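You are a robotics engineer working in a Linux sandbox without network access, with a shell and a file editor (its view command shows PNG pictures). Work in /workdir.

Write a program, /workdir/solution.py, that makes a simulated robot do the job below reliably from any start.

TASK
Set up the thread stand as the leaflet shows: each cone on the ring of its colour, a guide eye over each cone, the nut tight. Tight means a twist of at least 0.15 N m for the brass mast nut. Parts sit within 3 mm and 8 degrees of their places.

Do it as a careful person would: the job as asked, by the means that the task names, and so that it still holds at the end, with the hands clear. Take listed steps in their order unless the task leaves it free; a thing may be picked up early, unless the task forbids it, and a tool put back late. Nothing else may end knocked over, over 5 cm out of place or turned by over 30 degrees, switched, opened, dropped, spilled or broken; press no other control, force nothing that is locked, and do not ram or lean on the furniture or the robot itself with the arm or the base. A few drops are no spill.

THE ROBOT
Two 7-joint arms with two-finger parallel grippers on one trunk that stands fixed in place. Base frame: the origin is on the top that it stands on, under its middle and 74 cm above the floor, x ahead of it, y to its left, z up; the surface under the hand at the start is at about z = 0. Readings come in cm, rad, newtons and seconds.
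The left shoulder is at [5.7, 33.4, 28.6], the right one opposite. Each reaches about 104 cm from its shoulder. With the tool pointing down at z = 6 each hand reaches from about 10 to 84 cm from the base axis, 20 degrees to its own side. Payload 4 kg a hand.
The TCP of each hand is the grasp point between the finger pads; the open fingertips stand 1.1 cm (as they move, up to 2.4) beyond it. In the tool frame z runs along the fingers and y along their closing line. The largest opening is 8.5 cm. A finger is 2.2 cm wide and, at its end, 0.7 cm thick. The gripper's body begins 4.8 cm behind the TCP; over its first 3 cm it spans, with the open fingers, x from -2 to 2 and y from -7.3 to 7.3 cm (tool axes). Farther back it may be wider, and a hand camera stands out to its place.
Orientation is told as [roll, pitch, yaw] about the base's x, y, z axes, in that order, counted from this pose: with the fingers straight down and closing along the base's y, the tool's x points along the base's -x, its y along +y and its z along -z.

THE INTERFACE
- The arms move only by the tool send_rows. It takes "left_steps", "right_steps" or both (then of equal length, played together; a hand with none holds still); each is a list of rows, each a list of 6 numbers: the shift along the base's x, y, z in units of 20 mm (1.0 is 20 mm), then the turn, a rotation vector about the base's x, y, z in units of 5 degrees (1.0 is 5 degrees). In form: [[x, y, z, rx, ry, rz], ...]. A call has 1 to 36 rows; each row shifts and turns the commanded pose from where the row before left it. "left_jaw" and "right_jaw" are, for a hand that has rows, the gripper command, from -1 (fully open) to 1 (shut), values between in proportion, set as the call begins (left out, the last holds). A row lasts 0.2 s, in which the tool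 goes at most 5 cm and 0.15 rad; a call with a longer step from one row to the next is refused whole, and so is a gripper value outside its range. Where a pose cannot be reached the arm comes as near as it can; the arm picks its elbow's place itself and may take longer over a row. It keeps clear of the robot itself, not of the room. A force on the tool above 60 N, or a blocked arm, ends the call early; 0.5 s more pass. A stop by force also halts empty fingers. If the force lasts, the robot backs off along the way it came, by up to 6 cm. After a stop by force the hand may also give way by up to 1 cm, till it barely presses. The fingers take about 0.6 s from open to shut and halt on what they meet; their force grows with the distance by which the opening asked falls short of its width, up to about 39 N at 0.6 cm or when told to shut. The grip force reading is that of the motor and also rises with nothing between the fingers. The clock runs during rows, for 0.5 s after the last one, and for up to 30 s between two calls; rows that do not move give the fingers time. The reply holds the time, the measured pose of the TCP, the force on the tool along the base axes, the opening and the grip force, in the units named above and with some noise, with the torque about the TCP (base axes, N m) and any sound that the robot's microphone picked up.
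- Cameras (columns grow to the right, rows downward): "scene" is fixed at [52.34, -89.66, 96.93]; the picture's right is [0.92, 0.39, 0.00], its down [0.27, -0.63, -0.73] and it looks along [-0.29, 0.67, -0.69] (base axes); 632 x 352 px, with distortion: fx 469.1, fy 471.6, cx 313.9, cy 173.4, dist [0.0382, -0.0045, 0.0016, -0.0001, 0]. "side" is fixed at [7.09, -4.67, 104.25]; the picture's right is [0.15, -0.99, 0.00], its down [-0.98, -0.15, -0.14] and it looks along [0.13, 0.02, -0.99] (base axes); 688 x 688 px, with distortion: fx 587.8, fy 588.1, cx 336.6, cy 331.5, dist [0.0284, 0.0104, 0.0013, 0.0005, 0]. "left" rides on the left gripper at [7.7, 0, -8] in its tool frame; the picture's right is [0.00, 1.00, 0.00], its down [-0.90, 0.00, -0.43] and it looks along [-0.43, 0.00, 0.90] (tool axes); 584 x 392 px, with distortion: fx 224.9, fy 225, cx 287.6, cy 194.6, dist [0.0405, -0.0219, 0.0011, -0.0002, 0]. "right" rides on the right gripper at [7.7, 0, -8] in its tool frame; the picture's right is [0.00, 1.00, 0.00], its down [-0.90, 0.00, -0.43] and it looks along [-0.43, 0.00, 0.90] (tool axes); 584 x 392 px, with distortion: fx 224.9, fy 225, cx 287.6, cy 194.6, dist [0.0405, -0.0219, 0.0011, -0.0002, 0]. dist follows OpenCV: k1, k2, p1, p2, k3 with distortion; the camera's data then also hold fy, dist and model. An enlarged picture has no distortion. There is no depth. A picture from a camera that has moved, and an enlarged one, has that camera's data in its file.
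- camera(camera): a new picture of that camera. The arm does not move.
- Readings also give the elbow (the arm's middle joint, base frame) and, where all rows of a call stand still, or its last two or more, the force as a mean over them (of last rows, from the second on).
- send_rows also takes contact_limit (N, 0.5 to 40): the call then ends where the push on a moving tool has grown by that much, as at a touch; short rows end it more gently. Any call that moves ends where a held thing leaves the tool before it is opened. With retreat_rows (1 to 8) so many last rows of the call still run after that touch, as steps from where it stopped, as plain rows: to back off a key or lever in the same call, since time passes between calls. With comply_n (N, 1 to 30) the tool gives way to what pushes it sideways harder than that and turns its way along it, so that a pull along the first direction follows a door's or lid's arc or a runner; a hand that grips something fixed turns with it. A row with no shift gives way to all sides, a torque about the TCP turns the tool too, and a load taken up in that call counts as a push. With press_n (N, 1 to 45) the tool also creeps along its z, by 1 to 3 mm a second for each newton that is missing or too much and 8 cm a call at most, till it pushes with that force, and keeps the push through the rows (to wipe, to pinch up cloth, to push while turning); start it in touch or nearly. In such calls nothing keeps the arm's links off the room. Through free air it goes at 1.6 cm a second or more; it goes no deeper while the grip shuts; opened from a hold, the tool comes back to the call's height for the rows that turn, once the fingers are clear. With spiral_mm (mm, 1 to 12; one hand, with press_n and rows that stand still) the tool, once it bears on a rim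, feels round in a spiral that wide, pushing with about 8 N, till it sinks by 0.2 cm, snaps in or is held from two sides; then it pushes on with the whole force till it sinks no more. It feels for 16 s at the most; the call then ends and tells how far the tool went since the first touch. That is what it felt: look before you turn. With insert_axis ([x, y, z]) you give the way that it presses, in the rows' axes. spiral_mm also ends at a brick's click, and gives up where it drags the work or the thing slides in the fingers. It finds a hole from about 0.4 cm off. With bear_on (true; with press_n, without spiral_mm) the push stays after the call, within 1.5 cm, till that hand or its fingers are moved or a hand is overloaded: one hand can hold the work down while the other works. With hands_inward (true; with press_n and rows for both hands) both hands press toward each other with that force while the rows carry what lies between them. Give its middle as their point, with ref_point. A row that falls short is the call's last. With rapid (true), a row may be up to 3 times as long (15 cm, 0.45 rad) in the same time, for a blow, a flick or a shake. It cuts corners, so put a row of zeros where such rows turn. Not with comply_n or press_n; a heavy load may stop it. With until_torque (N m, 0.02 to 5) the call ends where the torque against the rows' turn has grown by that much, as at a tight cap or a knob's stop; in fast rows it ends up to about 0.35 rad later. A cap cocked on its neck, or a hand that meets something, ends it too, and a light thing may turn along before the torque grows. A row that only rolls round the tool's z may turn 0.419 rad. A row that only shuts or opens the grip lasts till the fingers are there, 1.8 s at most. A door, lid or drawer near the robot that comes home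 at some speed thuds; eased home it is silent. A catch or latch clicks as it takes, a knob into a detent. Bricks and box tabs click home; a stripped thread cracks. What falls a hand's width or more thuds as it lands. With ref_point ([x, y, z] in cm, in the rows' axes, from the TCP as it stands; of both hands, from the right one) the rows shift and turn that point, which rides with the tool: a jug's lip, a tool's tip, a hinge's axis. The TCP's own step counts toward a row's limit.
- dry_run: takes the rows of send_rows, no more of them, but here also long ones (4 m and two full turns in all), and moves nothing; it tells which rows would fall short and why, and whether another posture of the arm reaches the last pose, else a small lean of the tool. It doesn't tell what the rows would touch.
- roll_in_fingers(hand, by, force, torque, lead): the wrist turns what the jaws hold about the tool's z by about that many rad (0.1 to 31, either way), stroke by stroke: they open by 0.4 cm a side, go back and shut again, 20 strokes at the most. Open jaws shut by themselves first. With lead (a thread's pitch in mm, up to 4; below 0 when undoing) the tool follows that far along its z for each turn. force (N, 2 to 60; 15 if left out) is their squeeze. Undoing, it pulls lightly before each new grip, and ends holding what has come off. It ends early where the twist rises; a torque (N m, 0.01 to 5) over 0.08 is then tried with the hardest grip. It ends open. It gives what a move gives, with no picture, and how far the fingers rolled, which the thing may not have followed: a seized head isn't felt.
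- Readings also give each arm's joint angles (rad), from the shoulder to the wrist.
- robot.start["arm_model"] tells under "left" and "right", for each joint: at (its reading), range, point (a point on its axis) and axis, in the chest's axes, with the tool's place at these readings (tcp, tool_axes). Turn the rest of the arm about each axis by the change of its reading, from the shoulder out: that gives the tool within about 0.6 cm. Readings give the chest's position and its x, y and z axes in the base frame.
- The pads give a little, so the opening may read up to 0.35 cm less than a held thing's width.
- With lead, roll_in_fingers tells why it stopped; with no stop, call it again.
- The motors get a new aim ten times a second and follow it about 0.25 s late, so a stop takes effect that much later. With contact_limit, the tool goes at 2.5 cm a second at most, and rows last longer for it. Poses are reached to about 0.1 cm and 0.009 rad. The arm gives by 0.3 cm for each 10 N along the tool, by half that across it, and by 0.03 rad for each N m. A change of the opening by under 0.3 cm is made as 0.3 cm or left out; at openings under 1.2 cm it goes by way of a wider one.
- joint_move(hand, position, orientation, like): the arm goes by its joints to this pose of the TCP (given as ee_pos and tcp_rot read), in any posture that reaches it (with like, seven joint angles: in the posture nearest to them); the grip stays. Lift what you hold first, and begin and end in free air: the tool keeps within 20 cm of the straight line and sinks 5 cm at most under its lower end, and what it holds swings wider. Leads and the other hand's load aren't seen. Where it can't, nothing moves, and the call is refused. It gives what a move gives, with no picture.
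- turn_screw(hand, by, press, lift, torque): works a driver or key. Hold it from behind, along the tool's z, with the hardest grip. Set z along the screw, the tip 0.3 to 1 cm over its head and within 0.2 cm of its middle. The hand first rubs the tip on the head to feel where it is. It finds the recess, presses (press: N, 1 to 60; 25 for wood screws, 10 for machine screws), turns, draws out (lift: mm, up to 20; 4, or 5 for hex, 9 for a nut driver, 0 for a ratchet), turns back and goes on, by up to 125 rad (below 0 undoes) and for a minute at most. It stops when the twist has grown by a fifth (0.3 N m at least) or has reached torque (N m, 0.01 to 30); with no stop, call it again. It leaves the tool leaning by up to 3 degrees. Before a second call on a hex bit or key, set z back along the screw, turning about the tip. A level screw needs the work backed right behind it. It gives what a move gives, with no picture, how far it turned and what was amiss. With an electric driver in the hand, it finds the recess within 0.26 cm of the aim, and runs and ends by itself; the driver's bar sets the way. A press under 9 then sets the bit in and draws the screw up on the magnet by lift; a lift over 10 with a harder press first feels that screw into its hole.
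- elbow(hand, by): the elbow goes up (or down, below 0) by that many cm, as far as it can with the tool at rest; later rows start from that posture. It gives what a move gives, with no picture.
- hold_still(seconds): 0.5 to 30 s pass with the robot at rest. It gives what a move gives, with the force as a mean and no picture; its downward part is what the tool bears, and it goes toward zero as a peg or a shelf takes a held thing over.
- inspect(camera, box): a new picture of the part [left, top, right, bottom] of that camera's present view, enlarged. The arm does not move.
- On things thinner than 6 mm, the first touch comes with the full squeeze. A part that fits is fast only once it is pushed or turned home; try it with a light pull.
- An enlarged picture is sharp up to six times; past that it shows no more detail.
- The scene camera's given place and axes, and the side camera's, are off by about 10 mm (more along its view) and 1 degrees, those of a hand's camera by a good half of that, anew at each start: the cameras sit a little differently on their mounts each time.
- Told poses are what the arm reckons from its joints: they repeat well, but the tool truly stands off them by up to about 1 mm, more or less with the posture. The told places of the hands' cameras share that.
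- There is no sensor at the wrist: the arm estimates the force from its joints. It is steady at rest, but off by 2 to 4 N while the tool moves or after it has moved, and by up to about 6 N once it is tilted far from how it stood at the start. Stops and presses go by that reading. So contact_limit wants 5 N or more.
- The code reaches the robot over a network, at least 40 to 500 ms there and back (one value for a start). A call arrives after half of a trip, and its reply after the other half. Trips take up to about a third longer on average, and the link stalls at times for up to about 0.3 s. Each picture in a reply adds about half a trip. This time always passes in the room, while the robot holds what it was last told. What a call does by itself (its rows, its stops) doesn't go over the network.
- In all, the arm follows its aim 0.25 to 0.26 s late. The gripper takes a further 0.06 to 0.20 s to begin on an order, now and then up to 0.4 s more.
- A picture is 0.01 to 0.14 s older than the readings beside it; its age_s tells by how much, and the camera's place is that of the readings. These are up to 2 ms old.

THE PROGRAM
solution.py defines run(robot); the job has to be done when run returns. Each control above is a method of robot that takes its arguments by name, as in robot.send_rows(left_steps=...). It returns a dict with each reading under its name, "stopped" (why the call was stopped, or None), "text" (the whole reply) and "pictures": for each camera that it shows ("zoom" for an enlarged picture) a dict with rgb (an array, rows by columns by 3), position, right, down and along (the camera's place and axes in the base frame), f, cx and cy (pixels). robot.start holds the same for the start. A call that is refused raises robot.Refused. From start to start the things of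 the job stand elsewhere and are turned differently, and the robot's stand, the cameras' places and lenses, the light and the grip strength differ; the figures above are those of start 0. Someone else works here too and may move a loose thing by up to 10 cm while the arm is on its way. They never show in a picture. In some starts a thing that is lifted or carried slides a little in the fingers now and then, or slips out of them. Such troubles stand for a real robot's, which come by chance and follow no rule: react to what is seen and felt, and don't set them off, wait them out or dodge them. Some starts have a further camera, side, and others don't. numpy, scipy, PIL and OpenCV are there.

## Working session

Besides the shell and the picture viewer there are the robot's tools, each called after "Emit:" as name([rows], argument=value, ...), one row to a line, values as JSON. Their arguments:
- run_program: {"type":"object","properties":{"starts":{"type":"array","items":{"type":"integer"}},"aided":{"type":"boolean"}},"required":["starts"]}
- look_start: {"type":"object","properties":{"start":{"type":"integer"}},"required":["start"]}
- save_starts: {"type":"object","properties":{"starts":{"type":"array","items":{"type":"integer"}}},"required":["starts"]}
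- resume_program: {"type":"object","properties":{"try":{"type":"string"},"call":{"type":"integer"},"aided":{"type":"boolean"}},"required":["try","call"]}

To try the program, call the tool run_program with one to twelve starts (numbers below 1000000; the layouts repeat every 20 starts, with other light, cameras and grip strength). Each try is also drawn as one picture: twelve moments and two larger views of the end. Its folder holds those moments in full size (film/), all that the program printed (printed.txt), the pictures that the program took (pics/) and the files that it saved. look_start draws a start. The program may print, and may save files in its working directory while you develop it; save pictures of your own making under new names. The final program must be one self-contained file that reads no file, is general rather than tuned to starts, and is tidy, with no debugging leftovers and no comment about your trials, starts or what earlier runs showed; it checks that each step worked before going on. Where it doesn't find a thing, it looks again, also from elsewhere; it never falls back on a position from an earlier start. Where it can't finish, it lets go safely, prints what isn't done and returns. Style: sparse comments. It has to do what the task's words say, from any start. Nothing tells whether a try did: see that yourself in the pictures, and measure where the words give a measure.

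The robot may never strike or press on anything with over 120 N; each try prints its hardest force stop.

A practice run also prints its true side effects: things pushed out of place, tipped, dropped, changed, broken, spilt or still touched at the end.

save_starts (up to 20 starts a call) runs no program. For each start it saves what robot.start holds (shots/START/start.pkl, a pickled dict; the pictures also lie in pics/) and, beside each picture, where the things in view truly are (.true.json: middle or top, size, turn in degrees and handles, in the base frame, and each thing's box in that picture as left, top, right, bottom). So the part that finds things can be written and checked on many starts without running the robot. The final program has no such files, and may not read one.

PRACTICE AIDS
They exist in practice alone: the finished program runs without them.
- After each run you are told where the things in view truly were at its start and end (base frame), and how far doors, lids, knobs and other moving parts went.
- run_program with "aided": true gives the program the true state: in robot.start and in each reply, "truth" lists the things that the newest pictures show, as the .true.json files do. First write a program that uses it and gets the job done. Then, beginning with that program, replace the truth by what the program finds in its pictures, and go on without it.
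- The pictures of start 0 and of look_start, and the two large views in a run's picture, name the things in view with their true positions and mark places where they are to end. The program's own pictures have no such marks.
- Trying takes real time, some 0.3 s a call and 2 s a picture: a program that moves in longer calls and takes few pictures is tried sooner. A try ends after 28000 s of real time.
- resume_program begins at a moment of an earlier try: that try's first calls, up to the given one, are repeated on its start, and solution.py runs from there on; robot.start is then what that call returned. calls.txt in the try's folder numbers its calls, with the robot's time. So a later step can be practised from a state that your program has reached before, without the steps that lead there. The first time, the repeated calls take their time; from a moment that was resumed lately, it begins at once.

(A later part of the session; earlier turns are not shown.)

Emit:
run_program(starts=[340,341,342,343], aided=true)

```text
start 340: the program ran to its end; ended at 388 s after 289 calls; force stops 0; side effects: none; picture: runs/023_start340/film.png
truly, at the start (base frame, cm): thread stand base middle [26.5, 0.2, 2.7], turned -90.0 degrees; felt washer middle [10.2, 9.8, 0.4], turned 77.0 degrees; cone holder middle [23.0, -13.9, 1.7], turned 24.0 degrees; felt washer middle [24.8, 34.6, 0.4], turned 28.0 degrees; cone holder middle [11.6, -7.1, 1.7], turned -178.0 degrees; felt washer middle [0.6, 21.9, 0.4], turned 103.0 degrees; cone holder middle [22.3, -36.5, 1.7], turned 140.0 degrees; blue thread cone middle [38.4, 25.8, 5.0], turned -104.0 degrees; red thread cone middle [41.5, -12.5, 5.0], turned 90.0 degrees; yellow thread cone middle [38.8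, 17.2, 5.0], turned 83.0 degrees; stand mast middle [41.3, -3.5, 10.1], turned -91.0 degrees; thread guide middle [33.5, -22.5, 0.8], turned -91.0 degrees; brass mast nut middle [26.9, 15.7, 0.7], turned 12.0 degrees; leaflet middle [58.3, -11.4, 13.3], turned -91.0 degrees; green thread cone middle [43.0, -22.0, 5.0], turned 90.0 degrees; mast block middle [41.3, -3.5, 1.8], turned -91.0 degrees
truly, at the end (base frame, cm): thread stand base middle [26.5, 0.2, 2.7], turned -90.0 degrees; felt washer middle [31.9, 0.3, 1.8], turned 16.0 degrees; cone holder middle [6.9, -24.4, 1.8], turned 82.0 degrees; felt washer middle [24.8, 34.6, 0.4], turned 28.0 degrees; cone holder middle [11.6, -7.1, 1.7], turned -178.0 degrees; felt washer middle [0.6, 21.9, 0.4], turned 103.0 degrees; cone holder middle [22.3, -36.5, 1.7], turned 140.0 degrees; blue thread cone middle [38.5, 26.2, 5.0], turned -104.0 degrees; red thread cone middle [41.5, -12.5, 5.0], turned 90.0 degrees; yellow thread cone middle [10.2, 9.7, 5.0], turned 16.0 degrees; stand mast middle [41.3, -3.5, 10.1], turned -91.0 degrees; thread guide middle [33.5, -22.5, 0.8], turned -91.0 degrees; brass mast nut middle [26.9, 15.7, 0.7], turned 12.0 degrees; chest section middle [22.8, -54.5, 1.2], turned -79.0 degrees; form plate middle [21.5, -67.5, 1.3], turned -84.0 degrees; hip section middle [32.7, -54.6, 1.2], turned -102.0 degrees
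truly, parts that move: light switch rocker turns from -7 (shut) to 7 (open) degrees: 7 at the start, 7 to 7 on the way, 7 at the end

start 341: the program ran to its end; ended at 1005 s after 795 calls; force stops 0; side effects: none; picture: runs/023_start341/film.png
truly, at the start (base frame, cm): thread stand base middle [24.6, -7.2, 2.7], turned 178.0 degrees; felt washer middle [30.5, 33.2, 0.4], turned 25.0 degrees; cone holder middle [29.8, 9.7, 1.7], turned 60.0 degrees; felt washer middle [20.8, 14.0, 0.4], turned 162.0 degrees; cone holder middle [18.9, -33.7, 1.7], turned -75.0 degrees; felt washer middle [50.8, 23.0, 0.4], turned -42.0 degrees; cone holder middle [26.9, -28.7, 1.7], turned -154.0 degrees; blue thread cone middle [39.8, 20.4, 5.0], turned -73.0 degrees; red thread cone middle [47.2, -16.1, 5.0], turned -124.0 degrees; yellow thread cone middle [46.2, 4.3, 5.0], turned 50.0 degrees; stand mast middle [39.3, -5.5, 10.1], turned -93.0 degrees; thread guide middle [38.2, -29.9, 0.8], turned -65.0 degrees; brass mast nut middle [15.2, 6.5, 0.7], turned 64.0 degrees; green thread cone middle [48.0, -27.0, 5.0], turned 90.0 degrees; leaflet middle [63.8, -7.2, 13.3], turned -91.0 degrees; mast block middle [39.3, -5.5, 1.8], turned -93.0 degrees
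truly, at the end (base frame, cm): thread stand base middle [24.6, -7.2, 2.7], turned 178.0 degrees; felt washer middle [30.5, 33.2, 0.4], turned 25.0 degrees; cone holder middle [29.8, 9.7, 1.7], turned 60.0 degrees; felt washer middle [20.8, 14.0, 0.4], turned 162.0 degrees; cone holder middle [18.9, -33.7, 1.7], turned -75.0 degrees; felt washer middle [29.4, -4.8, 1.8], turned -66.0 degrees; cone holder middle [4.5, -18.8, 1.7], turned 112.0 degrees; blue thread cone middle [39.8, 20.4, 5.0], turned -73.0 degrees; red thread cone middle [50.7, 24.2, 5.0], turned 164.0 degrees; yellow thread cone middle [46.2, 4.3, 5.0], turned 50.0 degrees; stand mast middle [39.3, -5.5, 10.1], turned -93.0 degrees; thread guide middle [38.2, -29.9, 0.8], turned -65.0 degrees; brass mast nut middle [15.2, 6.5, 0.7], turned 64.0 degrees; chest section middle [27.8, -59.5, 1.2], turned -79.0 degrees; form plate middle [26.5, -72.5, 1.3], turned -84.0 degrees; hip section middle [37.7, -59.6, 1.2], turned -102.0 degrees
truly, parts that move: light switch rocker turns from -7 (shut) to 7 (open) degrees: 7 at the start, 7 to 7 on the way, 7 at the end

start 342: the program ran to its end; ended at 2861 s after 2101 calls; force stops 0; side effects: none; picture: runs/023_start342/film.png
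truly, at the start (base frame, cm): thread stand base middle [30.1, 5.0, 2.7], turned -88.0 degrees; felt washer middle [45.7, 35.7, 0.4], turned 74.0 degrees; cone holder middle [13.7, -15.2, 1.7], turned 23.0 degrees; felt washer middle [29.2, 38.3, 0.4], turned -8.0 degrees; cone holder middle [35.1, -9.8, 1.7], turned -175.0 degrees; felt washer middle [21.3, 23.5, 0.4], turned 7.0 degrees; cone holder middle [24.6, -11.9, 1.7], turned -143.0 degrees; blue thread cone middle [42.4, 24.8, 5.0], turned 100.0 degrees; red thread cone middle [46.8, -3.8, 5.0], turned -113.0 degrees; yellow thread cone middle [46.8, 16.0, 5.0], turned 92.0 degrees; stand mast middle [46.8, 6.9, 10.1], turned -67.0 degrees; thread guide middle [34.1, -23.2, 0.8], turned 146.0 degrees; brass mast nut middle [13.9, 14.7, 0.7], turned 135.0 degrees; mast block middle [46.8, 6.9, 1.8], turned -67.0 degrees; green thread cone middle [48.0, -17.0, 5.0], turned 90.0 degrees; leaflet middle [63.9, 18.3, 13.3], turned -89.0 degrees
truly, at the end (base frame, cm): thread stand base middle [30.1, 5.0, 2.7], turned -88.0 degrees; felt washer middle [45.7, 35.7, 0.4], turned 74.0 degrees; cone holder middle [11.9, -8.4, 1.7], turned 23.0 degrees; felt washer middle [29.4, 38.1, 0.4], turned -20.0 degrees; cone holder middle [31.0, 1.9, 3.1], turned -160.0 degrees; felt washer middle [35.5, 5.1, 1.8], turned -21.0 degrees; cone holder middle [24.6, -11.9, 1.7], turned -143.0 degrees; blue thread cone middle [42.4, 24.8, 5.0], turned 100.0 degrees; red thread cone middle [21.3, 23.4, 5.0], turned 103.0 degrees; yellow thread cone middle [46.8, 16.0, 5.0], turned 92.0 degrees; stand mast middle [46.8, 6.9, 10.1], turned -67.0 degrees; thread guide middle [34.1, -23.2, 0.8], turned 146.0 degrees; brass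 mast nut middle [13.9, 14.7, 0.7], turned 135.0 degrees; form plate middle [26.5, -62.5, 1.3], turned -84.0 degrees; chest section middle [27.8, -49.5, 1.2], turned -79.0 degrees; belly section middle [36.1, -62.0, 1.2], turned -95.0 degrees

start 343: the program crashed; ended at 1740 s after 2864 calls; force stops 0; side effects: none; picture: runs/023_start343/film.png
truly, at the start (base frame, cm): thread stand base middle [24.2, 6.3, 2.7], turned -89.0 degrees; felt washer middle [17.5, 28.3, 0.4], turned 29.0 degrees; cone holder middle [13.4, -17.7, 1.7], turned -90.0 degrees; felt washer middle [28.1, 25.6, 0.4], turned -20.0 degrees; cone holder middle [33.7, -8.4, 1.7], turned 156.0 degrees; felt washer middle [28.9, 39.4, 0.4], turned 19.0 degrees; cone holder middle [13.4, -10.1, 1.7], turned -97.0 degrees; blue thread cone middle [40.4, 30.2, 5.0], turned -41.0 degrees; red thread cone middle [25.0, -10.4, 5.0], turned -82.0 degrees; yellow thread cone middle [40.0, 17.8, 5.0], turned 13.0 degrees; stand mast middle [42.1, 5.6, 10.1], turned -87.0 degrees; thread guide middle [31.5, -22.7, 0.8], turned -55.0 degrees; brass mast nut middle [5.8, 12.8, 0.7], turned -68.0 degrees; light switch rocker middle [68.4, 55.0, 45.3], turned to 7.0 degrees (shut -7.0, open 7.0); green thread cone middle [43.0, -17.0, 5.0], turned 90.0 degrees; mast block middle [42.1, 5.6, 1.8], turned -87.0 degrees
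truly, at the end (base frame, cm): thread stand base middle [24.2, 6.3, 2.7], turned -89.0 degrees; felt washer middle [17.5, 28.3, 0.4], turned 29.0 degrees; cone holder middle [13.4, -17.7, 1.7], turned -90.0 degrees; felt washer middle [29.6, 6.3, 1.8], turned -18.0 degrees; cone holder middle [33.9, -8.4, 1.8], turned 116.0 degrees; felt washer middle [13.4, -10.1, 0.4], turned -105.0 degrees; cone holder middle [40.4, 30.0, 1.7], turned -45.0 degrees; blue thread cone middle [28.1, 25.5, 5.0], turned -173.0 degrees; red thread cone middle [25.0, -10.4, 5.0], turned -82.0 degrees; yellow thread cone middle [40.0, 17.8, 5.0], turned 13.0 degrees; stand mast middle [42.1, 5.6, 10.1], turned -87.0 degrees; thread guide middle [31.5, -22.7, 0.8], turned -55.0 degrees; brass mast nut middle [5.8, 12.8, 0.7], turned -68.0 degrees; chest section middle [22.8, -49.5, 1.2], turned -79.0 degrees; form plate middle [21.5, -62.5, 1.3], turned -84.0 degrees; hip section middle [32.8, -49.5, 1.2], turned -102.0 degrees
truly, parts that move: light switch rocker turns from -7 (shut) to 7 (open) degrees: 7 at the start, 7 to 7 on the way, 7 at the end
Trying again: the right arm has no way out.
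Trying again: the right arm has no way out.
Trying again: the right arm has no way out.
Trying again: the right arm has no way out.
Trying again: the right arm has no way out.
Trying again: the right arm has no way out.
Trying again: the right arm has no way out.
Trying again: the right arm has no way out.
Trying again: the right arm has no way out.
Trying again: the right arm has no way out.
Traceback (most recent call last):
  File "solution.py", line 2115, in run
    job.keep_at(job.clear_hands)
    ~~~~~~~~~~~^^^^^^^^^^^^^^^^^
  File "solution.py", line 1935, in keep_at
    raise Trouble("too many attempts failed")
<run_path>.Trouble: too many attempts failed
```

```bash
cd /workdir; for s in 340 341 342 343; do echo == $s; grep -E "DROPPED|RESULT|TROUBLE|LIE|righting|EXC|Error|peek|TRUTH" runs/023_start$s/dbg.txt | cut -c1-190 | head -70; done
```

```text
== 340
DROPPED cone table [35.87,16.7,12.3] c116 real 111
TRUTH new place yellow thread cone [35.3,11.7,2.4] tilt 95 yaw 172.0 c119
  LIE yellow cone [35.42,11.79,2.51] tilt 95 az -114 score 0.72 views 3 #39 c142 true-err [0.12,0.09,0.11] tilt 95
  righting left [34.67,10.13,3.54] [65.56,-25.,69.78] 6
  peek gripped #40 c156 [('d cone', [35.4, 11.7, 2.4], 172.0)]
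TRUTH new place yellow thread cone [10.1,9.8,5.] tilt 0 yaw 15.0 c161
  peek put #41 c161 [('d cone', [10.1, 9.8, 5.0], 15.0)]
TROUBLE the yellow cone had fallen
RESULT cone table ok after 1 j [0.3,-0.18,-0.84,2.05,-0.14,1.22,2.07]
DROPPED holder table [22.62,-14.57,7.66] c190 real 175
TRUTH new place cone holder [6.9,-24.4,1.8] tilt 97 yaw 82.0 c195
  LIE holder [6.95,-24.45,1.94] tilt 96 az -4 score 0.77 views 2 #49 c215 true-err [0.05,-0.05,0.14] tilt 97
TROUBLE no arm gets to the fallen holder
  LIE holder [6.94,-24.5,1.89] tilt 97 az -4 score 0.76 views 2 #53 c239 true-err [0.04,-0.1,0.09] tilt 97
TROUBLE no arm gets to the fallen holder
  LIE holder [6.97,-24.41,1.82] tilt 98 az -2 score 0.72 views 2 #57 c263 true-err [0.07,-0.01,0.02] tilt 97
TROUBLE no arm gets to the fallen holder
  LIE holder [6.99,-24.43,1.81] tilt 99 az -2 score 0.69 views 2 #61 c287 true-err [0.09,-0.03,0.01] tilt 97
TROUBLE no arm gets to the fallen holder
RESULT holder table FAILED after 3 j [1.54,-0.16,-0.17,2.42,-0.04,0.89,2.42]
== 341
DROPPED cone table [41.02,-16.92,12.21] c116 real 115
TRUTH new place red thread cone [47.3,-13.4,2.4] tilt 95 yaw -31.0 c119
  LIE red cone [47.32,-13.6,2.63] tilt 93 az 57 score 0.69 views 3 #40 c142 true-err [0.02,-0.2,0.23] tilt 95
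  righting left [48.07,-12.41,3.8] [237.46,-5.,74.48] 5
  peek gripped #41 c153 [('d cone', [47.4, -13.4, 2.4], -31.0)]
TRUTH new place red thread cone [50.7,22.6,5.5] tilt 15 yaw 164.0 c158
  peek put #42 c158 [('d cone', [50.7, 22.6, 5.5], 164.0)]
TROUBLE the red cone had fallen
TRUTH new place red thread cone [50.7,24.2,5.] tilt 0 yaw 164.0 c164
RESULT cone table ok after 1 j [0.18,0.37,0.,1.49,-0.,1.28,1.39]
DROPPED holder table [24.77,-26.23,7.7] c191 real 183
  LIE holder [13.27,-27.49,1.87] tilt 173 az -132 score 0.83 views 2 #51 c215 true-err [-5.63,6.21,0.17] tilt 0
  righting left [13.86,-27.48,2.96] [182.86,-25.,64.54] 6
  righting right [13.96,-26.73,3.17] [-132.14,-35.,56.69] 7
TRUTH new place cone holder [13.5,-27.3,1.7] tilt 180 yaw -46.0 c240
  peek gripped #52 c240 [('holder', [13.5, -27.3, 1.7], -46.0)]
TRUTH new place cone holder [8.1,-17.,1.9] tilt 89 yaw 157.0 c246
  peek put #53 c246 [('holder', [8.1, -17.0, 1.9], 157.0)]
TROUBLE the holder had fallen
TRUTH new place cone holder [8.,-17.5,1.8] tilt 97 yaw 157.0 c251
  LIE holder [8.07,-17.62,2.16] tilt 81 az -107 score 0.54 views 3 #57 c276 true-err [0.07,-0.12,0.36] tilt 97
  LIE holder [19.85,-4.32,1.83] tilt 98 az -176 score 0.36 views 3 #58 c289 true-err [11.85,13.18,0.03] tilt 97
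  LIE holder [24.49,-12.5,1.64] tilt 98 az 79 score 0.36 views 3 #59 c301 true-err [16.49,5.,-0.16] tilt 97
  LIE holder [20.17,-4.15,1.81] tilt 98 az 100 score 0.39 views 3 #60 c313 true-err [-9.63,-13.85,0.11] tilt 0
  LIE holder [26.27,-59.41,1.91] tilt 108 az 119 score 0.23 views 3 #61 c350 true-err [7.37,-25.71,0.21] tilt 0
  LIE holder [28.49,-61.88,1.69] tilt 97 az -97 score 0.34 views 2 #62 c383 true-err [9.59,-28.18,-0.01] tilt 0
  LIE holder [64.93,15.61,4.28] tilt 0 az 0 score 0.00 views 0 #63 c387 true-err [35.13,5.91,2.58] tilt 0
  LIE holder [24.72,-5.81,2.3] tilt 0 az 0 score 0.00 views 3 #64 c408 true-err [-5.08,-15.51,0.6] tilt 0
  LIE holder [28.98,-10.22,1.65] tilt 97 az 130 score 0.30 views 3 #65 c420 true-err [-0.82,-19.92,-0.05] tilt 0
  LIE holder [55.51,25.57,2.44] tilt 0 az 0 score 0.00 views 3 #66 c445 true-err [25.71,15.87,0.74] tilt 0
  LIE holder [28.6,-54.41,5.88] tilt 0 az 0 score 0.00 views 3 #67 c487 true-err [9.7,-20.71,4.18] tilt 0
  LIE holder [47.4,-59.34,1.69] tilt 96 az 88 score 0.32 views 3 #68 c518 true-err [28.5,-25.64,-0.01] tilt 0
  LIE holder [37.99,-57.29,1.76] tilt 101 az 88 score 0.11 views 3 #69 c539 true-err [19.09,-23.59,0.06] tilt 0
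  LIE holder [37.36,-6.6,1.78] tilt 0 az 0 score 0.00 views 3 #70 c571 true-err [7.56,-16.3,0.08] tilt 0
  LIE holder [26.35,0.03,1.69] tilt 100 az 161 score 0.30 views 3 #71 c596 true-err [-3.45,-9.67,-0.01] tilt 0
  LIE holder [28.9,-9.78,1.71] tilt 100 az 167 score 0.26 views 3 #72 c608 true-err [-0.9,-19.48,0.01] tilt 0
  LIE holder [22.38,0.1,1.82] tilt 106 az 163 score 0.31 views 3 #73 c620 true-err [-7.42,-9.6,0.12] tilt 0
  LIE holder [68.06,13.73,2.45] tilt 0 az 0 score 0.00 views 0 #77 c660 true-err [38.26,4.03,0.75] tilt 0
  LIE holder [28.3,-58.69,1.87] tilt 94 az -64 score 0.23 views 3 #78 c672 true-err [9.4,-24.99,0.17] tilt 0
  LIE holder [28.29,-58.76,1.86] tilt 93 az -67 score 0.23 views 3 #79 c684 true-err [9.39,-25.06,0.16] tilt 0
  LIE holder [67.21,14.45,2.6] tilt 75 az 65 score 0.22 views 2 #80 c696 true-err [37.41,4.75,0.9] tilt 0
  LIE holder [8.05,-17.62,1.78] tilt 98 az -114 score 0.58 views 3 #81 c719 true-err [0.05,-0.12,-0.02] tilt 97
  righting left [8.22,-17.25,3.05] [66.21,25.,27.56] 6
  peek gripped #82 c734 [('holder', [8.1, -17.5, 1.8], 155.0)]
  peek put #83 c739 [('holder', [8.2, -16.9, 1.8], 89.0)]
TROUBLE the holder had fallen
TRUTH new place cone holder [8.1,-16.3,1.8] tilt 97 yaw 89.0 c747
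  LIE holder [8.11,-16.52,1.77] tilt 99 az -175 score 0.69 views 3 #87 c770 true-err [0.01,-0.22,-0.03] tilt 97
  righting left [7.09,-16.6,2.91] [4.55,-35.,63.64] 5
  peek gripped #88 c784 [('holder', [8.0, -16.5, 1.7], 88.0)]
TRUTH new place cone holder [4.5,-18.8,1.8] tilt 3 yaw 113.0 c789
  peek put #89 c789 [('holder', [4.5, -18.8, 1.8], 113.0)]
TROUBLE the holder had fallen
RESULT holder table FAILED after 3 j [0.61,1.3,-1.15,1.28,0.,1.27,1.77]
== 342
DROPPED cone table [43.57,-8.46,12.1] c222 real 212
TRUTH new place red thread cone [47.1,-10.1,2.5] tilt 95 yaw 155.0 c225
  LIE red cone [47.24,-9.9,2.69] tilt 93 az -121 score 0.72 views 3 #44 c248 true-err [0.14,0.2,0.19] tilt 95
  righting right [46.64,-10.92,3.87] [-120.64,-5.,-1.87] 9
  peek gripped #45 c263 [('d cone', [47.1, -10.1, 2.5], 155.0)]
TRUTH new place red thread cone [46.9,-4.1,2.5] tilt 95 yaw -174.0 c268
  peek put #46 c268 [('d cone', [46.9, -4.1, 2.5], -174.0)]
TROUBLE the red cone had fallen
  LIE red cone [47.06,-3.84,2.58] tilt 95 az -90 score 0.73 views 3 #51 c297 true-err [0.06,0.26,0.08] tilt 95
  righting right [47.07,-5.24,3.71] [-89.68,5.,5.58] 8
  peek gripped #52 c311 [('d cone', [47.1, -4.0, 2.5], -173.0)]
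TRUTH new place red thread cone [30.4,24.,2.5] tilt 95 yaw -106.0 c316
  peek put #53 c316 [('d cone', [30.4, 24.0, 2.5], -106.0)]
TROUBLE the red cone had fallen
  LIE red cone [30.26,24.05,2.58] tilt 94 az -22 score 0.78 views 3 #57 c346 true-err [-0.14,0.15,0.08] tilt 95
  righting left [31.76,23.45,3.7] [158.22,-15.,74.48] 6
  peek gripped #58 c358 [('d cone', [30.4, 24.0, 2.5], -106.0)]
TRUTH new place red thread cone [21.3,23.4,5.2] tilt 1 yaw 105.0 c363
  peek put #59 c363 [('d cone', [21.3, 23.4, 5.2], 105.0)]
TROUBLE the red cone had fallen
RESULT cone table ok after 3 j [2.13,0.63,2.48,2.2,-0.37,1.47,2.45]
DROPPED holder table [14.09,-11.4,7.7] c397 real 365
TRUTH new place cone holder [11.9,-8.4,1.7] tilt 0 yaw 23.0 c417
RESULT holder table ok after 0 j [0.71,-0.17,-0.42,2.09,-0.07,1.21,-0.46]
DROPPED washer base [31.98,8.4,11.41] c440 real 402
TRUTH new place felt washer [32.,9.2,2.2] tilt 9 yaw -43.0 c443
  LIE washer [-8.55,3.29,2.74] tilt 0 az 0 score 0.00 views 3 #70 c471 true-err [-40.55,-5.91,0.54] tilt 9
  LIE washer [-17.55,12.83,2.4] tilt 0 az 0 score 0.00 views 3 #71 c486 true-err [-49.55,3.63,0.2] tilt 9
  LIE washer [-21.99,-2.47,3.73] tilt 0 az 0 score 0.00 views 3 #72 c505 true-err [-53.99,-11.67,1.53] tilt 9
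  LIE washer [21.56,42.77,2.29] tilt 0 az 0 score 0.00 views 3 #73 c521 true-err [-24.14,7.07,1.89] tilt 0
  LIE washer [22.56,38.8,6.36] tilt 0 az 0 score 0.00 views 3 #74 c536 true-err [-23.14,3.1,5.96] tilt 0
  LIE washer [32.08,9.31,2.17] tilt 171 az -59 score 0.83 views 3 #77 c560 true-err [0.08,0.11,-0.03] tilt 9
  righting left [32.04,9.4,3.3] [473.08,5.,-3.72] 8
  peek gripped #78 c574 [('washer', [32.2, 9.2, 2.2], -43.0)]
  peek put #79 c576 [('washer', [32.1, 9.2, 2.2], -45.0)]
TROUBLE the washer had fallen
  LIE washer [36.52,46.11,3.39] tilt 0 az 0 score 0.00 views 3 #82 c603 true-err [-9.18,10.41,2.99] tilt 0
  LIE washer [32.09,9.3,2.14] tilt 8 az 132 score 0.85 views 3 #83 c615 true-err [-0.01,0.1,-0.06] tilt 9
  righting left [32.14,9.18,3.67] [470.,-5.,-12.03] 6
  peek gripped #84 c627 [('washer', [32.1, 9.2, 2.2], -45.0)]
  peek put #85 c632 [('washer', [29.4, 38.1, 0.7], -20.0)]
TROUBLE the washer had fallen
RESULT washer base ok after 2 j [-0.84,-0.14,-0.51,2.06,-0.07,1.21,1.15]
DROPPED holder base [30.97,1.98,12.57] c658 real 612
  LIE holder [27.47,9.45,1.75] tilt 94 az -4 score 0.23 views 3 #94 c685 true-err [-3.53,7.55,-1.35] tilt 0
  LIE holder [31.04,2.01,3.22] tilt 1 az -163 score 0.48 views 3 #95 c697 true-err [0.04,0.11,0.12] tilt 0
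  LIE holder [71.63,-22.11,4.69] tilt 0 az 0 score 0.00 views 2 #96 c718 true-err [40.63,-24.01,1.59] tilt 0
  LIE holder [52.33,7.64,6.62] tilt 0 az 0 score 0.00 views 3 #97 c742 true-err [21.33,5.74,3.52] tilt 0
  LIE holder [54.2,4.57,2.67] tilt 0 az 0 score 0.00 views 3 #98 c754 true-err [23.2,2.67,-0.43] tilt 0
  LIE holder [47.72,-49.19,1.85] tilt 103 az 89 score 0.33 views 3 #99 c778 true-err [23.12,-37.29,0.15] tilt 0
  LIE holder [27.91,-47.14,2.04] tilt 88 az 23 score 0.29 views 3 #100 c790 true-err [3.31,-35.24,0.34] tilt 0
  LIE holder [38.41,-46.71,2.28] tilt 22 az 87 score 0.17 views 3 #101 c802 true-err [13.81,-34.81,0.58] tilt 0
  LIE holder [27.3,0.3,1.7] tilt 101 az 175 score 0.32 views 3 #102 c823 true-err [-3.7,-1.6,-1.4] tilt 0
  LIE holder [38.46,-47.1,1.8] tilt 105 az 80 score 0.17 views 3 #103 c857 true-err [13.86,-35.2,0.1] tilt 0
  LIE holder [27.05,9.56,1.74] tilt 102 az -130 score 0.32 views 3 #104 c880 true-err [-3.95,7.66,-1.36] tilt 0
  LIE holder [27.26,0.41,1.73] tilt 102 az 171 score 0.28 views 3 #105 c892 true-err [-3.74,-1.49,-1.37] tilt 0
  LIE holder [27.86,4.08,5.59] tilt 0 az 0 score 0.00 views 3 #106 c904 true-err [-3.14,2.18,2.49] tilt 0
  LIE holder [44.64,9.86,1.92] tilt 90 az 55 score 0.06 views 3 #107 c937 true-err [13.64,7.96,-1.18] tilt 0
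  LIE holder [44.88,8.27,1.77] tilt 103 az -74 score 0.07 views 3 #108 c949 true-err [13.88,6.37,-1.33] tilt 0
  LIE holder [27.9,-47.21,1.71] tilt 101 az 22 score 0.26 views 3 #109 c972 true-err [3.3,-35.31,0.01] tilt 0
  LIE holder [27.73,-47.53,2.36] tilt 71 az 31 score 0.29 views 3 #110 c1003 true-err [3.13,-35.63,0.66] tilt 0
  LIE holder [46.27,-47.72,2.2] tilt 98 az 40 score 0.24 views 3 #111 c1024 true-err [21.67,-35.82,0.5] tilt 0
  LIE holder [71.66,-21.49,4.22] tilt 0 az 0 score 0.00 views 2 #115 c1060 true-err [40.66,-23.39,1.12] tilt 0
  LIE holder [26.97,9.73,1.79] tilt 100 az 177 score 0.36 views 3 #116 c1083 true-err [-4.03,7.83,-1.31] tilt 0
  LIE holder [29.21,1.42,1.71] tilt 101 az -165 score 0.31 views 3 #117 c1095 true-err [-1.79,-0.48,-1.39] tilt 0
  LIE holder [44.7,-45.04,6.32] tilt 0 az 0 score 0.00 views 3 #118 c1119 true-err [20.1,-33.14,4.62] tilt 0
  LIE holder [27.9,-47.15,2.02] tilt 88 az 23 score 0.30 views 3 #119 c1131 true-err [3.3,-35.25,0.32] tilt 0
  LIE holder [31.08,1.96,3.33] tilt 4 az 119 score 0.54 views 3 #120 c1152 true-err [0.08,0.06,0.23] tilt 0
  LIE holder [52.98,24.09,2.44] tilt 0 az 0 score 0.00 views 3 #121 c1167 true-err [21.98,22.19,-0.66] tilt 0
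  LIE holder [38.48,-46.95,1.68] tilt 96 az 67 score 0.17 views 3 #122 c1199 true-err [13.88,-35.05,-0.02] tilt 0
== 343
DROPPED cone table [28.11,25.57,12.17] c122 real 123
TRUTH new place blue thread cone [24.9,28.4,2.4] tilt 95 yaw -179.0 c125
  LIE blue cone [24.97,28.28,2.5] tilt 95 az 107 score 0.71 views 3 #42 c148 true-err [0.07,-0.12,0.1] tilt 95
  righting right [24.62,29.41,3.63] [287.17,5.,4.3] 6
  peek gripped #43 c162 [('d cone', [24.9, 28.4, 2.4], -179.0)]
TRUTH new place blue thread cone [27.9,25.7,2.4] tilt 95 yaw -129.0 c167
  peek put #44 c167 [('d cone', [27.9, 25.7, 2.4], -129.0)]
TROUBLE the blue cone had fallen
  LIE blue cone [28.09,25.54,2.59] tilt 94 az 158 score 0.70 views 3 #48 c197 true-err [0.19,-0.06,0.19] tilt 95
  righting right [26.6,26.16,3.71] [337.52,-15.,74.48] 4
  peek gripped #49 c209 [('d cone', [27.9, 25.7, 2.4], -128.0)]
TRUTH new place blue thread cone [28.2,25.7,5.1] tilt 2 yaw -173.0 c214
  peek put #50 c214 [('d cone', [28.2, 25.7, 5.1], -173.0)]
TROUBLE the blue cone had fallen
RESULT cone table ok after 2 j [-0.96,-0.33,-0.97,2.07,-0.28,1.28,-1.69]
DROPPED holder table [14.38,-10.45,7.69] c246 real 242
TRUTH new place cone holder [18.1,-8.3,1.8] tilt 97 yaw -47.0 c250
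  LIE holder [18.01,-8.47,2.02] tilt 96 az -143 score 0.77 views 3 #58 c273 true-err [-0.09,-0.17,0.22] tilt 97
  righting left [17.37,-8.94,3.29] [36.72,-25.,65.89] 3
  peek gripped #59 c282 [('holder', [18.2, -8.4, 1.7], -48.0)]
TRUTH new place cone holder [40.4,30.,1.7] tilt 0 yaw -45.0 c287
  peek put #60 c287 [('holder', [40.4, 30.0, 1.7], -45.0)]
TROUBLE the holder had fallen
RESULT holder table ok after 1 j [-0.36,0.14,-0.43,1.81,0.07,1.2,1.47]
DROPPED washer base [28.11,11.53,8.88] c313 real 304
TRUTH new place felt washer [28.5,11.3,2.2] tilt 9 yaw -42.0 c316
  LIE washer [29.37,59.18,3.26] tilt 0 az 0 score 0.00 views 3 #67 c338 true-err [11.87,30.88,2.86] tilt 0
  LIE washer [-18.,27.8,3.73] tilt 0 az 0 score 0.00 views 3 #68 c353 true-err [-35.5,-0.5,3.33] tilt 0
  LIE washer [-19.38,0.67,2.61] tilt 0 az 0 score 0.00 views 3 #69 c375 true-err [-36.88,-27.63,2.21] tilt 0
  LIE washer [59.42,43.06,2.08] tilt 0 az 0 score 0.00 views 3 #72 c483 true-err [30.92,31.76,-0.12] tilt 9
  LIE washer [66.42,42.43,6.46] tilt 62 az -1 score 0.51 views 2 #73 c493 true-err [37.92,31.13,4.26] tilt 9
  LIE washer [54.62,46.63,2.37] tilt 0 az 0 score 0.00 views 3 #74 c516 true-err [37.12,18.33,1.97] tilt 0
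  LIE washer [56.91,-25.36,2.72] tilt 0 az 0 score 0.00 views 2 #75 c550 true-err [27.41,-31.76,0.92] tilt 0
  LIE washer [54.76,-21.92,6.42] tilt 0 az 0 score 0.00 views 3 #76 c596 true-err [25.26,-28.32,4.62] tilt 0
  LIE washer [56.11,-29.21,2.13] tilt 0 az 0 score 0.00 views 3 #77 c628 true-err [26.61,-35.61,0.33] tilt 0
  LIE washer [28.48,11.2,2.31] tilt 9 az 108 score 0.83 views 3 #78 c657 true-err [-0.02,-0.1,0.11] tilt 9
  righting left [28.43,11.35,4.14] [108.31,5.,-4.37] 7
  peek gripped #79 c670 [('washer', [28.5, 11.3, 2.2], -42.0)]
TRUTH new place felt washer [13.4,-10.1,0.4] tilt 0 yaw -105.0 c675
  peek put #80 c675 [('washer', [13.4, -10.1, 0.4], -105.0)]
TROUBLE the washer had fallen
RESULT washer base ok after 1 j [0.67,0.61,-1.23,1.52,0.58,1.42,0.43]
DROPPED holder base [23.26,8.46,11.39] c701 real 619
TRUTH new place cone holder [27.2,11.8,3.2] tilt 97 yaw -173.0 c704
  LIE holder [21.47,10.56,1.72] tilt 96 az -105 score 0.38 views 3 #88 c746 true-err [-5.73,-1.24,-1.48] tilt 97
  LIE holder [27.13,11.68,3.38] tilt 97 az 115 score 0.56 views 3 #89 c758 true-err [-0.07,-0.12,0.18] tilt 97
  righting right [26.79,12.41,4.65] [294.88,-25.,65.89] 4
  righting left [26.99,11.97,4.78] [114.88,5.,4.17] 7
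  peek gripped #90 c778 [('holder', [27.2, 11.7, 3.1], -172.0)]
  peek put #91 c783 [('holder', [33.9, -8.4, 1.7], 119.0)]
TROUBLE the holder had fallen
  LIE holder [33.96,-8.28,2.01] tilt 85 az 45 score 0.52 views 3 #95 c811 true-err [0.06,0.12,0.21] tilt 97
  LIE holder [62.99,34.23,2.21] tilt 0 az 0 score 0.00 views 1 #96 c817 true-err [22.59,4.23,0.51] tilt 0
  LIE holder [60.77,30.73,3.96] tilt 0 az 0 score 0.00 views 1 #97 c823 true-err [20.37,0.73,2.26] tilt 0
  LIE holder [43.19,17.73,2.58] tilt 82 az -72 score 0.13 views 3 #98 c844 true-err [2.79,-12.27,0.88] tilt 0
  LIE holder [21.4,1.69,1.7] tilt 96 az 89 score 0.37 views 3 #99 c865 true-err [-12.5,10.09,-0.1] tilt 97
  LIE holder [21.72,10.7,1.85] tilt 91 az 19 score 0.28 views 3 #100 c949 true-err [-12.18,19.1,0.05] tilt 97
  LIE holder [49.1,-4.06,3.4] tilt 0 az 0 score 0.00 views 3 #101 c961 true-err [15.2,4.34,1.6] tilt 97
  LIE holder [22.79,-47.29,1.95] tilt 87 az 24 score 0.15 views 3 #102 c1024 true-err [9.39,-29.59,0.25] tilt 0
TROUBLE the right arm has no way out
TROUBLE the right arm has no way out
TROUBLE the right arm has no way out
RESULT holder base FAILED after 3 j [1.1,-0.97,1.06,2.2,-2.34,-1.57,3.05]
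TROUBLE the right arm has no way out
TROUBLE the right arm has no way out
TROUBLE the right arm has no way out
TROUBLE the right arm has no way out
TROUBLE the right arm has no way out
TROUBLE the right arm has no way out
TROUBLE the right arm has no way out
```

```bash
cd /workdir; n=$(grep -n "no way out" runs/023_start343/dbg.txt | head -1 | cut -d: -f1); sed -n "$((n-75)),$((n-25))p" runs/023_start343/dbg.txt | cut -c1-210; python3 - <<'E'
import cv2,numpy as np
L=[('341',57),('341',81),('342',95),('342',120),('343',89),('343',95),('341',60),('343',88),('343',73),('341',68)]
ims=[cv2.imread('/workdir/runs/023_start%s/fit%03da.jpg'%l) for l in L]
ims=[cv2.copyMakeBorder(i,0,0,0,876-i.shape[1],0) for i in ims]
cv2.imwrite('/tmp/a.png',np.vstack([np.hstack(ims[k:k+2]) for k in range(0,len(ims),2)]))
E
```

```text
    ELBOW wall gap 75.5 sag 17.7
    ELBOW raised, wall gap 75.5 sag now 17.7 [0.,0.,0.]
    dry right (row 6: joint 6, 7 at its end (1 is at the shoulder); short by 1.8 cm and 0.0 rad; another posture of the arm reaches th
    dry right (row 6: joint 6, 7 at its end (1 is at the shoulder); short by 1.8 cm and 0.0 rad; another posture of the arm reaches th
    dry right (row 6: joint 6, 7 at its end (1 is at the shoulder); short by 1.8 cm and 0.0 rad; another posture of the arm reaches th
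    ELBOW wall gap 75.5 sag 17.7
    ELBOW raised, wall gap 75.5 sag now 17.7 [0.,0.,0.]
    dry right (row 6: joint 6, 7 at its end (1 is at the shoulder); short by 1.8 cm and 0.0 rad; another posture of the arm reaches th
    dry right (row 6: joint 6, 7 at its end (1 is at the shoulder); short by 1.8 cm and 0.0 rad; another posture of the arm reaches th
    dry right (row 6: joint 6, 7 at its end (1 is at the shoulder); short by 1.8 cm and 0.0 rad; another posture of the arm reaches th
    ELBOW wall gap 75.5 sag 17.7
    ELBOW raised, wall gap 75.5 sag now 17.7 [0.,0.,0.]
    dry right (row 6: joint 6, 7 at its end (1 is at the shoulder); short by 1.8 cm and 0.0 rad; another posture of the arm reaches th
    dry right (row 6: joint 6, 7 at its end (1 is at the shoulder); short by 1.8 cm and 0.0 rad; another posture of the arm reaches th
    dry right (row 6: joint 6, 7 at its end (1 is at the shoulder); short by 1.8 cm and 0.0 rad; another posture of the arm reaches th
    ELBOW wall gap 75.5 sag 17.7
    ELBOW raised, wall gap 75.5 sag now 17.7 [0.,0.,0.]
    dry right (row 6: joint 6, 7 at its end (1 is at the shoulder); short by 1.8 cm and 0.0 rad; another posture of the arm reaches th
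    dry right (row 6: joint 6, 7 at its end (1 is at the shoulder); short by 1.8 cm and 0.0 rad; another posture of the arm reaches th
    dry right (row 6: joint 6, 7 at its end (1 is at the shoulder); short by 1.8 cm and 0.0 rad; another posture of the arm reaches th
    ELBOW wall gap 75.5 sag 17.7
    ELBOW raised, wall gap 75.5 sag now 17.7 [0.,0.,0.]
    dry right (row 6: joint 6, 7 at its end (1 is at the shoulder); short by 1.8 cm and 0.0 rad; another posture of the arm reaches th
    dry right (row 6: joint 6, 7 at its end (1 is at the shoulder); short by 1.8 cm and 0.0 rad; another posture of the arm reaches th
    dry right (row 6: joint 6, 7 at its end (1 is at the shoulder); short by 1.8 cm and 0.0 rad; another posture of the arm reaches th
    ELBOW wall gap 75.5 sag 17.7
    ELBOW raised, wall gap 75.5 sag now 17.7 [0.,0.,0.]
    dry right (row 6: joint 6, 7 at its end (1 is at the shoulder); short by 1.8 cm and 0.0 rad; another posture of the arm reaches th
    dry right (row 6: joint 6, 7 at its end (1 is at the shoulder); short by 1.8 cm and 0.0 rad; another posture of the arm reaches th
    dry right (row 6: joint 6, 7 at its end (1 is at the shoulder); short by 1.8 cm and 0.0 rad; another posture of the arm reaches th
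    ELBOW wall gap 75.5 sag 17.7
    ELBOW raised, wall gap 75.5 sag now 17.7 [0.,0.,0.]
    dry right (row 6: joint 6, 7 at its end (1 is at the shoulder); short by 1.8 cm and 0.0 rad; another posture of the arm reaches th
    dry right (row 6: joint 6, 7 at its end (1 is at the shoulder); short by 1.8 cm and 0.0 rad; another posture of the arm reaches th
    dry right (row 6: joint 6, 7 at its end (1 is at the shoulder); short by 1.8 cm and 0.0 rad; another posture of the arm reaches th
    ELBOW wall gap 75.5 sag 17.7
    ELBOW raised, wall gap 75.5 sag now 17.7 [0.,0.,0.]
    dry right (row 6: joint 6, 7 at its end (1 is at the shoulder); short by 1.8 cm and 0.0 rad; another posture of the arm reaches th
    dry right (row 6: joint 6, 7 at its end (1 is at the shoulder); short by 1.8 cm and 0.0 rad; another posture of the arm reaches th
    dry right (row 6: joint 6, 7 at its end (1 is at the shoulder); short by 1.8 cm and 0.0 rad; another posture of the arm reaches th
    ELBOW wall gap 75.5 sag 17.7
    ELBOW raised, wall gap 75.5 sag now 17.7 [0.,0.,0.]
    dry right (row 6: joint 6, 7 at its end (1 is at the shoulder); short by 1.8 cm and 0.0 rad; another posture of the arm reaches th
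    dry right (row 6: joint 6, 7 at its end (1 is at the shoulder); short by 1.8 cm and 0.0 rad; another posture of the arm reaches th
    dry right (row 6: joint 6, 7 at its end (1 is at the shoulder); short by 1.8 cm and 0.0 rad; another posture of the arm reaches th
    ELBOW wall gap 75.5 sag 17.7
    ELBOW raised, wall gap 75.5 sag now 17.7 [0.,0.,0.]
    dry right (row 6: joint 6, 7 at its end (1 is at the shoulder); short by 1.8 cm and 0.0 rad; another posture of the arm reaches th
    dry right (row 6: joint 6, 7 at its end (1 is at the shoulder); short by 1.8 cm and 0.0 rad; another posture of the arm reaches th
    dry right (row 6: joint 6, 7 at its end (1 is at the shoulder); short by 1.8 cm and 0.0 rad; another posture of the arm reaches th
    ELBOW wall gap 75.5 sag 17.7
```

View /tmp/a.png

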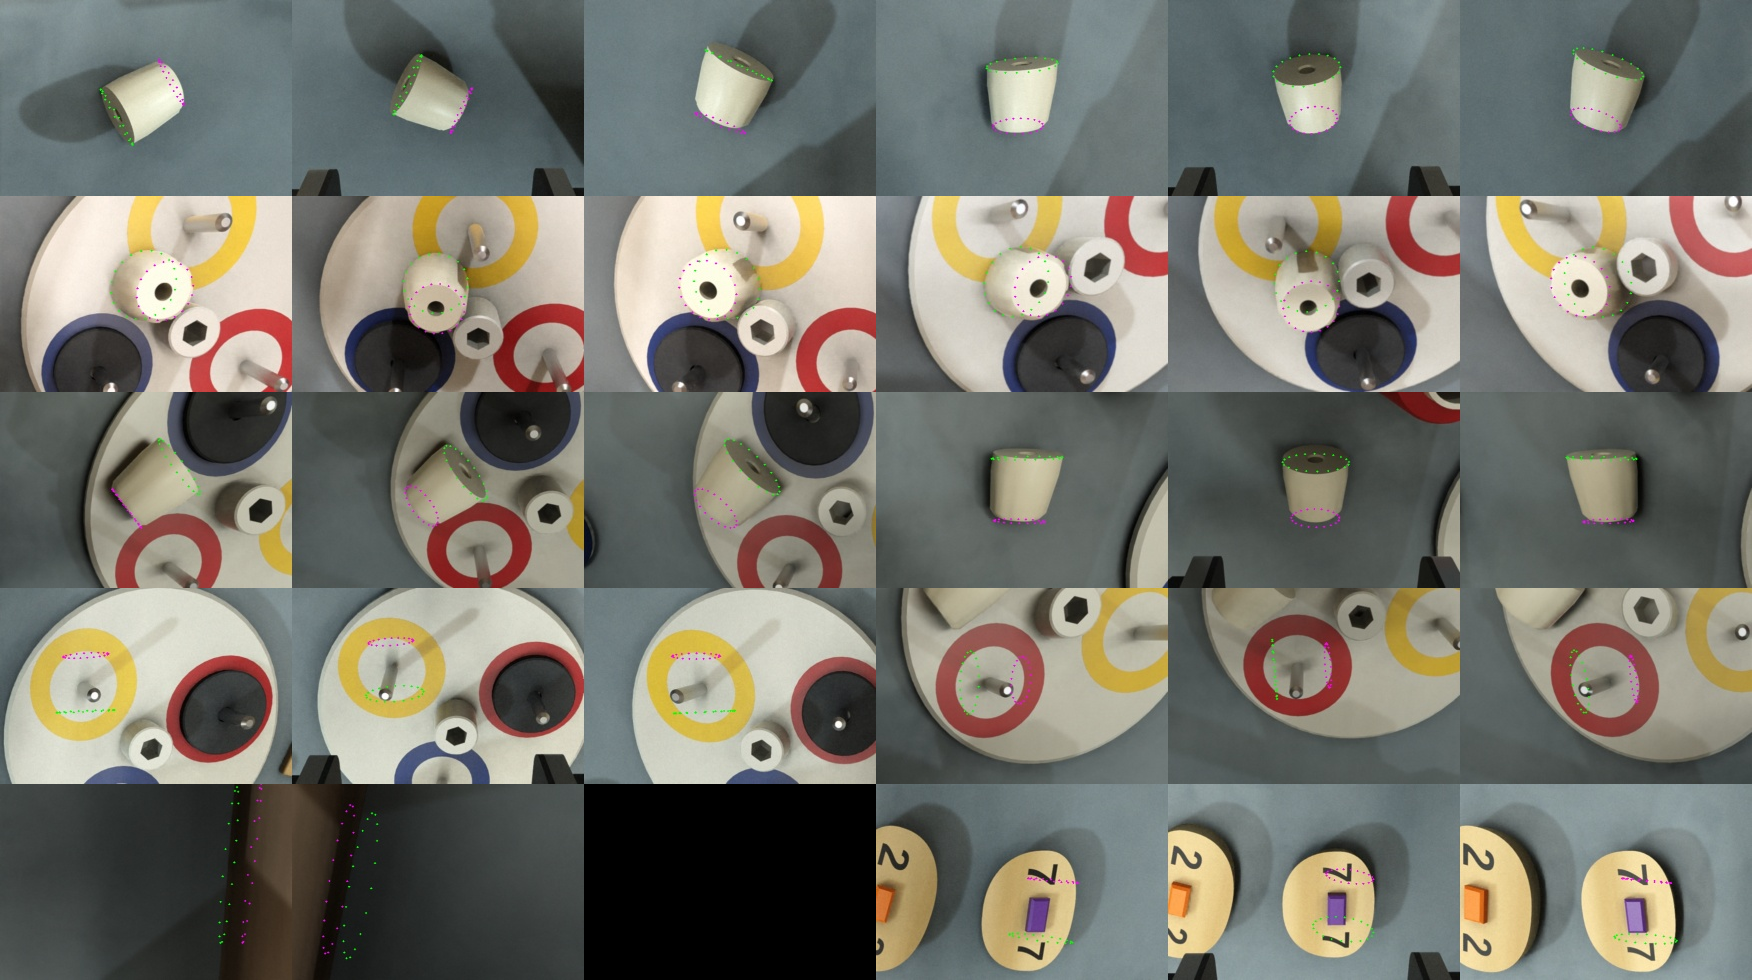

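```bash
cd /workdir; n=$(grep -n "sag now 17.7" runs/023_start343/dbg.txt | head -1 | cut -d: -f1); sed -n "$((n-32)),$((n+1))p" runs/023_start343/dbg.txt | cut -c1-230; grep -n -B3 -A14 "righting left \[32.04" runs/023_start342/dbg.txt | cut -c1-260
```

```text
    dry right (row 3: joint 5, 7 at its end (1 is at the shoulder); short by 0.5 cm and 0.052 rad; another posture of the arm reaches 
    dry right (row 2: joint 5, 7 at its end (1 is at the shoulder); short by 0.6 cm and 0.07 rad; another posture of the arm reaches t
    move right [14.88,-47.17,22.27,-1.87,0.] miss [-0.,0.05,0.03] [3.95,6.12,-0.77] F [-3.6,2.8,-0.9] sag 4 E [-12.,-39.,66.] o 6.4  
    move right [24.86,-41.84,22.28,-3.45,0.] miss [0.01,0.03,0.04] [1.32,-2.41,0.4] F [-2.6,0.6,-1.7] sag 23 E [13.,-70.,46.] o 6.4  
    move right [24.86,-41.84,21.27,-1.87,0.] miss [0.04,0.03,-0.02] [-1.33,2.49,1.38] F [-1.6,1.4,-0.5] sag 28 E [20.,-71.,41.] o 6.4  
    ELBOW wall gap 47.2 sag 28.5
    ELBOW raised, wall gap 47.3 sag now 28.4 [0.03,0.01,0.]
    dry right (row 3: joint 6, 7 at its end (1 is at the shoulder); short by 2.9 cm and 0.0 rad; another posture of the arm reaches th
    dry right (row 2: the arm would meet the robot's body; short by 0.0 cm and 0.105 rad; another posture of the arm reaches the last 
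    dry right (row 3: joint 6, 7 at its end (1 is at the shoulder); short by 1.5 cm and 0.035 rad; another posture of the arm reaches 
    ELBOW wall gap 47.3 sag 28.4
    ELBOW raised, wall gap 47.3 sag now 28.4 [0.,0.,0.]
    dry right (row 5: joint 6, 7 at its end (1 is at the shoulder); short by 2.5 cm and 0.087 rad; another posture of the arm reaches 
    dry right (row 7: joint 6, 7 at its end (1 is at the shoulder); short by 1.8 cm and 0.052 rad; another posture of the arm reaches 
    dry right (row 3: joint 6, 7 at its end (1 is at the shoulder); short by 0.6 cm and 0.017 rad; another posture of the arm reaches 
    ELBOW wall gap 47.3 sag 28.4
    ELBOW raised, wall gap 47.3 sag now 28.4 [0.,0.,0.]
    dry right (row 2: the arm would meet the robot's body; short by 2.1 cm and 0.122 rad; another posture of the arm reaches the last 
    dry right (row 2: the arm would meet the robot's body; short by 0.0 cm and 0.105 rad; another posture of the arm reaches the last 
    dry right (row 3: joint 6, 7 at its end (1 is at the shoulder); short by 3.0 cm and 0.017 rad; another posture of the arm reaches 
    ELBOW wall gap 47.3 sag 28.4
    ELBOW raised, wall gap 47.3 sag now 28.4 [0.,0.,0.]
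    move right [21.14,-53.85,22.27,-2.91,0.] miss [-0.06,-0.07,0.04] [1.57,-6.82,-4.7] F [-2.6,0.8,0.7] sag 28 E [-3.,-72.,43.] o 6.4  
  LIE holder [22.79,-47.29,1.95] tilt 87 az 24 score 0.15 views 3 #102 c1024 true-err [9.39,-29.59,0.25] tilt 0
  candidate [23.19,-46.76,3.36,-0.74,0.55,-0.38] 0.66
  candidate [40.52,6.49,8.25,-0.98,0.19,-0.07] 0.58
    ELBOW wall gap 69.5 sag 27.7
    ELBOW raised, wall gap 75.4 sag now 17.5 [-0.,-0.03,0.06]
    dry right (row 27: joint 1 at its end (1 is at the shoulder); short by 1.2 cm and 0.0 rad; another posture of the arm reaches the 
    dry right (row 21: joint 1 at its end (1 is at the shoulder); short by 0.8 cm and 0.0 rad; another posture of the arm reaches the 
    dry right (row 21: joint 1 at its end (1 is at the shoulder); short by 1.2 cm and 0.017 rad; another posture of the arm reaches th
    ELBOW wall gap 75.4 sag 17.5
    ELBOW raised, wall gap 75.5 sag now 17.7 [0.,0.01,-0.01]
    dry right (row 27: joint 1 at its end (1 is at the shoulder); short by 1.5 cm and 0.0 rad; another posture of the arm reaches the 
344-    move left [29.,8.93,17.06,0.,0.] miss [0.,0.06,0.1] [2.,2.,-0.11] F [-1.,1.,2.2] sag 5 E [29.,36.,64.] o 8.53  
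345-    move left [37.,16.93,18.06,0.,0.] miss [-0.05,-0.04,0.] [3.,4.,-0.09] F [-0.3,1.,0.6] sag 7 E [28.,44.,63.] o 8.53  
346-  LIE washer [32.08,9.31,2.17] tilt 171 az -59 score 0.83 views 3 #77 c560 true-err [0.08,0.11,-0.03] tilt 9
347:  righting left [32.04,9.4,3.3] [473.08,5.,-3.72] 8
348-    move left [32.04,9.4,16.4,1.97,0.09] miss [-0.,0.11,0.] [4.57,-2.39,-1.23] F [-1.2,-0.4,1.] sag 1 E [20.,33.,68.] o 7.06  
349-    move left [32.04,9.4,7.2,1.97,0.09] miss [-0.,0.06,-0.03] [-1.59,-0.68,0.43] F [0.6,-1.,1.7] sag 1 E [26.,28.,65.] o 7.06  
350-    move left [32.04,9.4,3.3,1.97,0.09] miss [-0.,0.04,0.01] [-0.82,-2.51,-1.4] F [-0.8,0.8,1.8] sag 1 E [28.,24.,63.] o 7.06  
351-    move left [32.04,9.41,3.31,1.97,0.09] miss [0.05,-0.01,0.29] [-1.28,-0.54,-3.29] F [-0.7,1.1,10.8] sag 1 E [28.,24.,63.] o 4.93  
352-  gripped 4.93 14.6
353-  peek gripped #78 c574 [('washer', [32.2, 9.2, 2.2], -43.0)]
354-    move left [32.05,9.41,7.8,1.97,0.09] miss [-0.03,-0.04,-0.01] [1.6,-1.48,3.54] F [-0.3,-0.5,1.4] sag 1 E [26.,28.,65.] o 4.82 stopped in row 5 (left hand): the held thing left the tool; the commanded pose is now the measured one 
355-  peek put #79 c576 [('washer', [32.1, 9.2, 2.2], -45.0)]
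356-    move left [32.02,9.37,7.79,1.98,0.09] miss [0.02,0.01,0.] [0.79,-1.83,0.] F [-0.3,-0.5,1.1] sag 1 E [26.,28.,65.] o 7.06  
357-    move left [32.02,9.37,16.4,1.98,0.09] miss [-0.01,0.01,0.06] [-0.66,-3.53,0.09] F [-0.3,2.1,0.9] sag 1 E [20.,33.,68.] o 7.06  
358-TROUBLE the washer had fallen
359-    move left [31.74,10.01,28.,1.98,0.] miss [-0.05,-0.07,-0.06] [-1.05,-2.63,-0.19] F [0.5,0.9,-0.1] sag 0 E [14.,34.,70.] o 7.06  
360-    move left [29.91,5.7,28.,1.98,0.] miss [-0.11,-0.02,-0.02] [1.84,0.79,-2.15] F [-1.7,1.5,0.7] sag 1 E [17.,32.,69.] o 7.06  
361-  fit washer  [27.23,9.94,1.93] yaw 0.030 match 0.23 #80 c590 true-err [-4.87, 0.74, 0.13]
```

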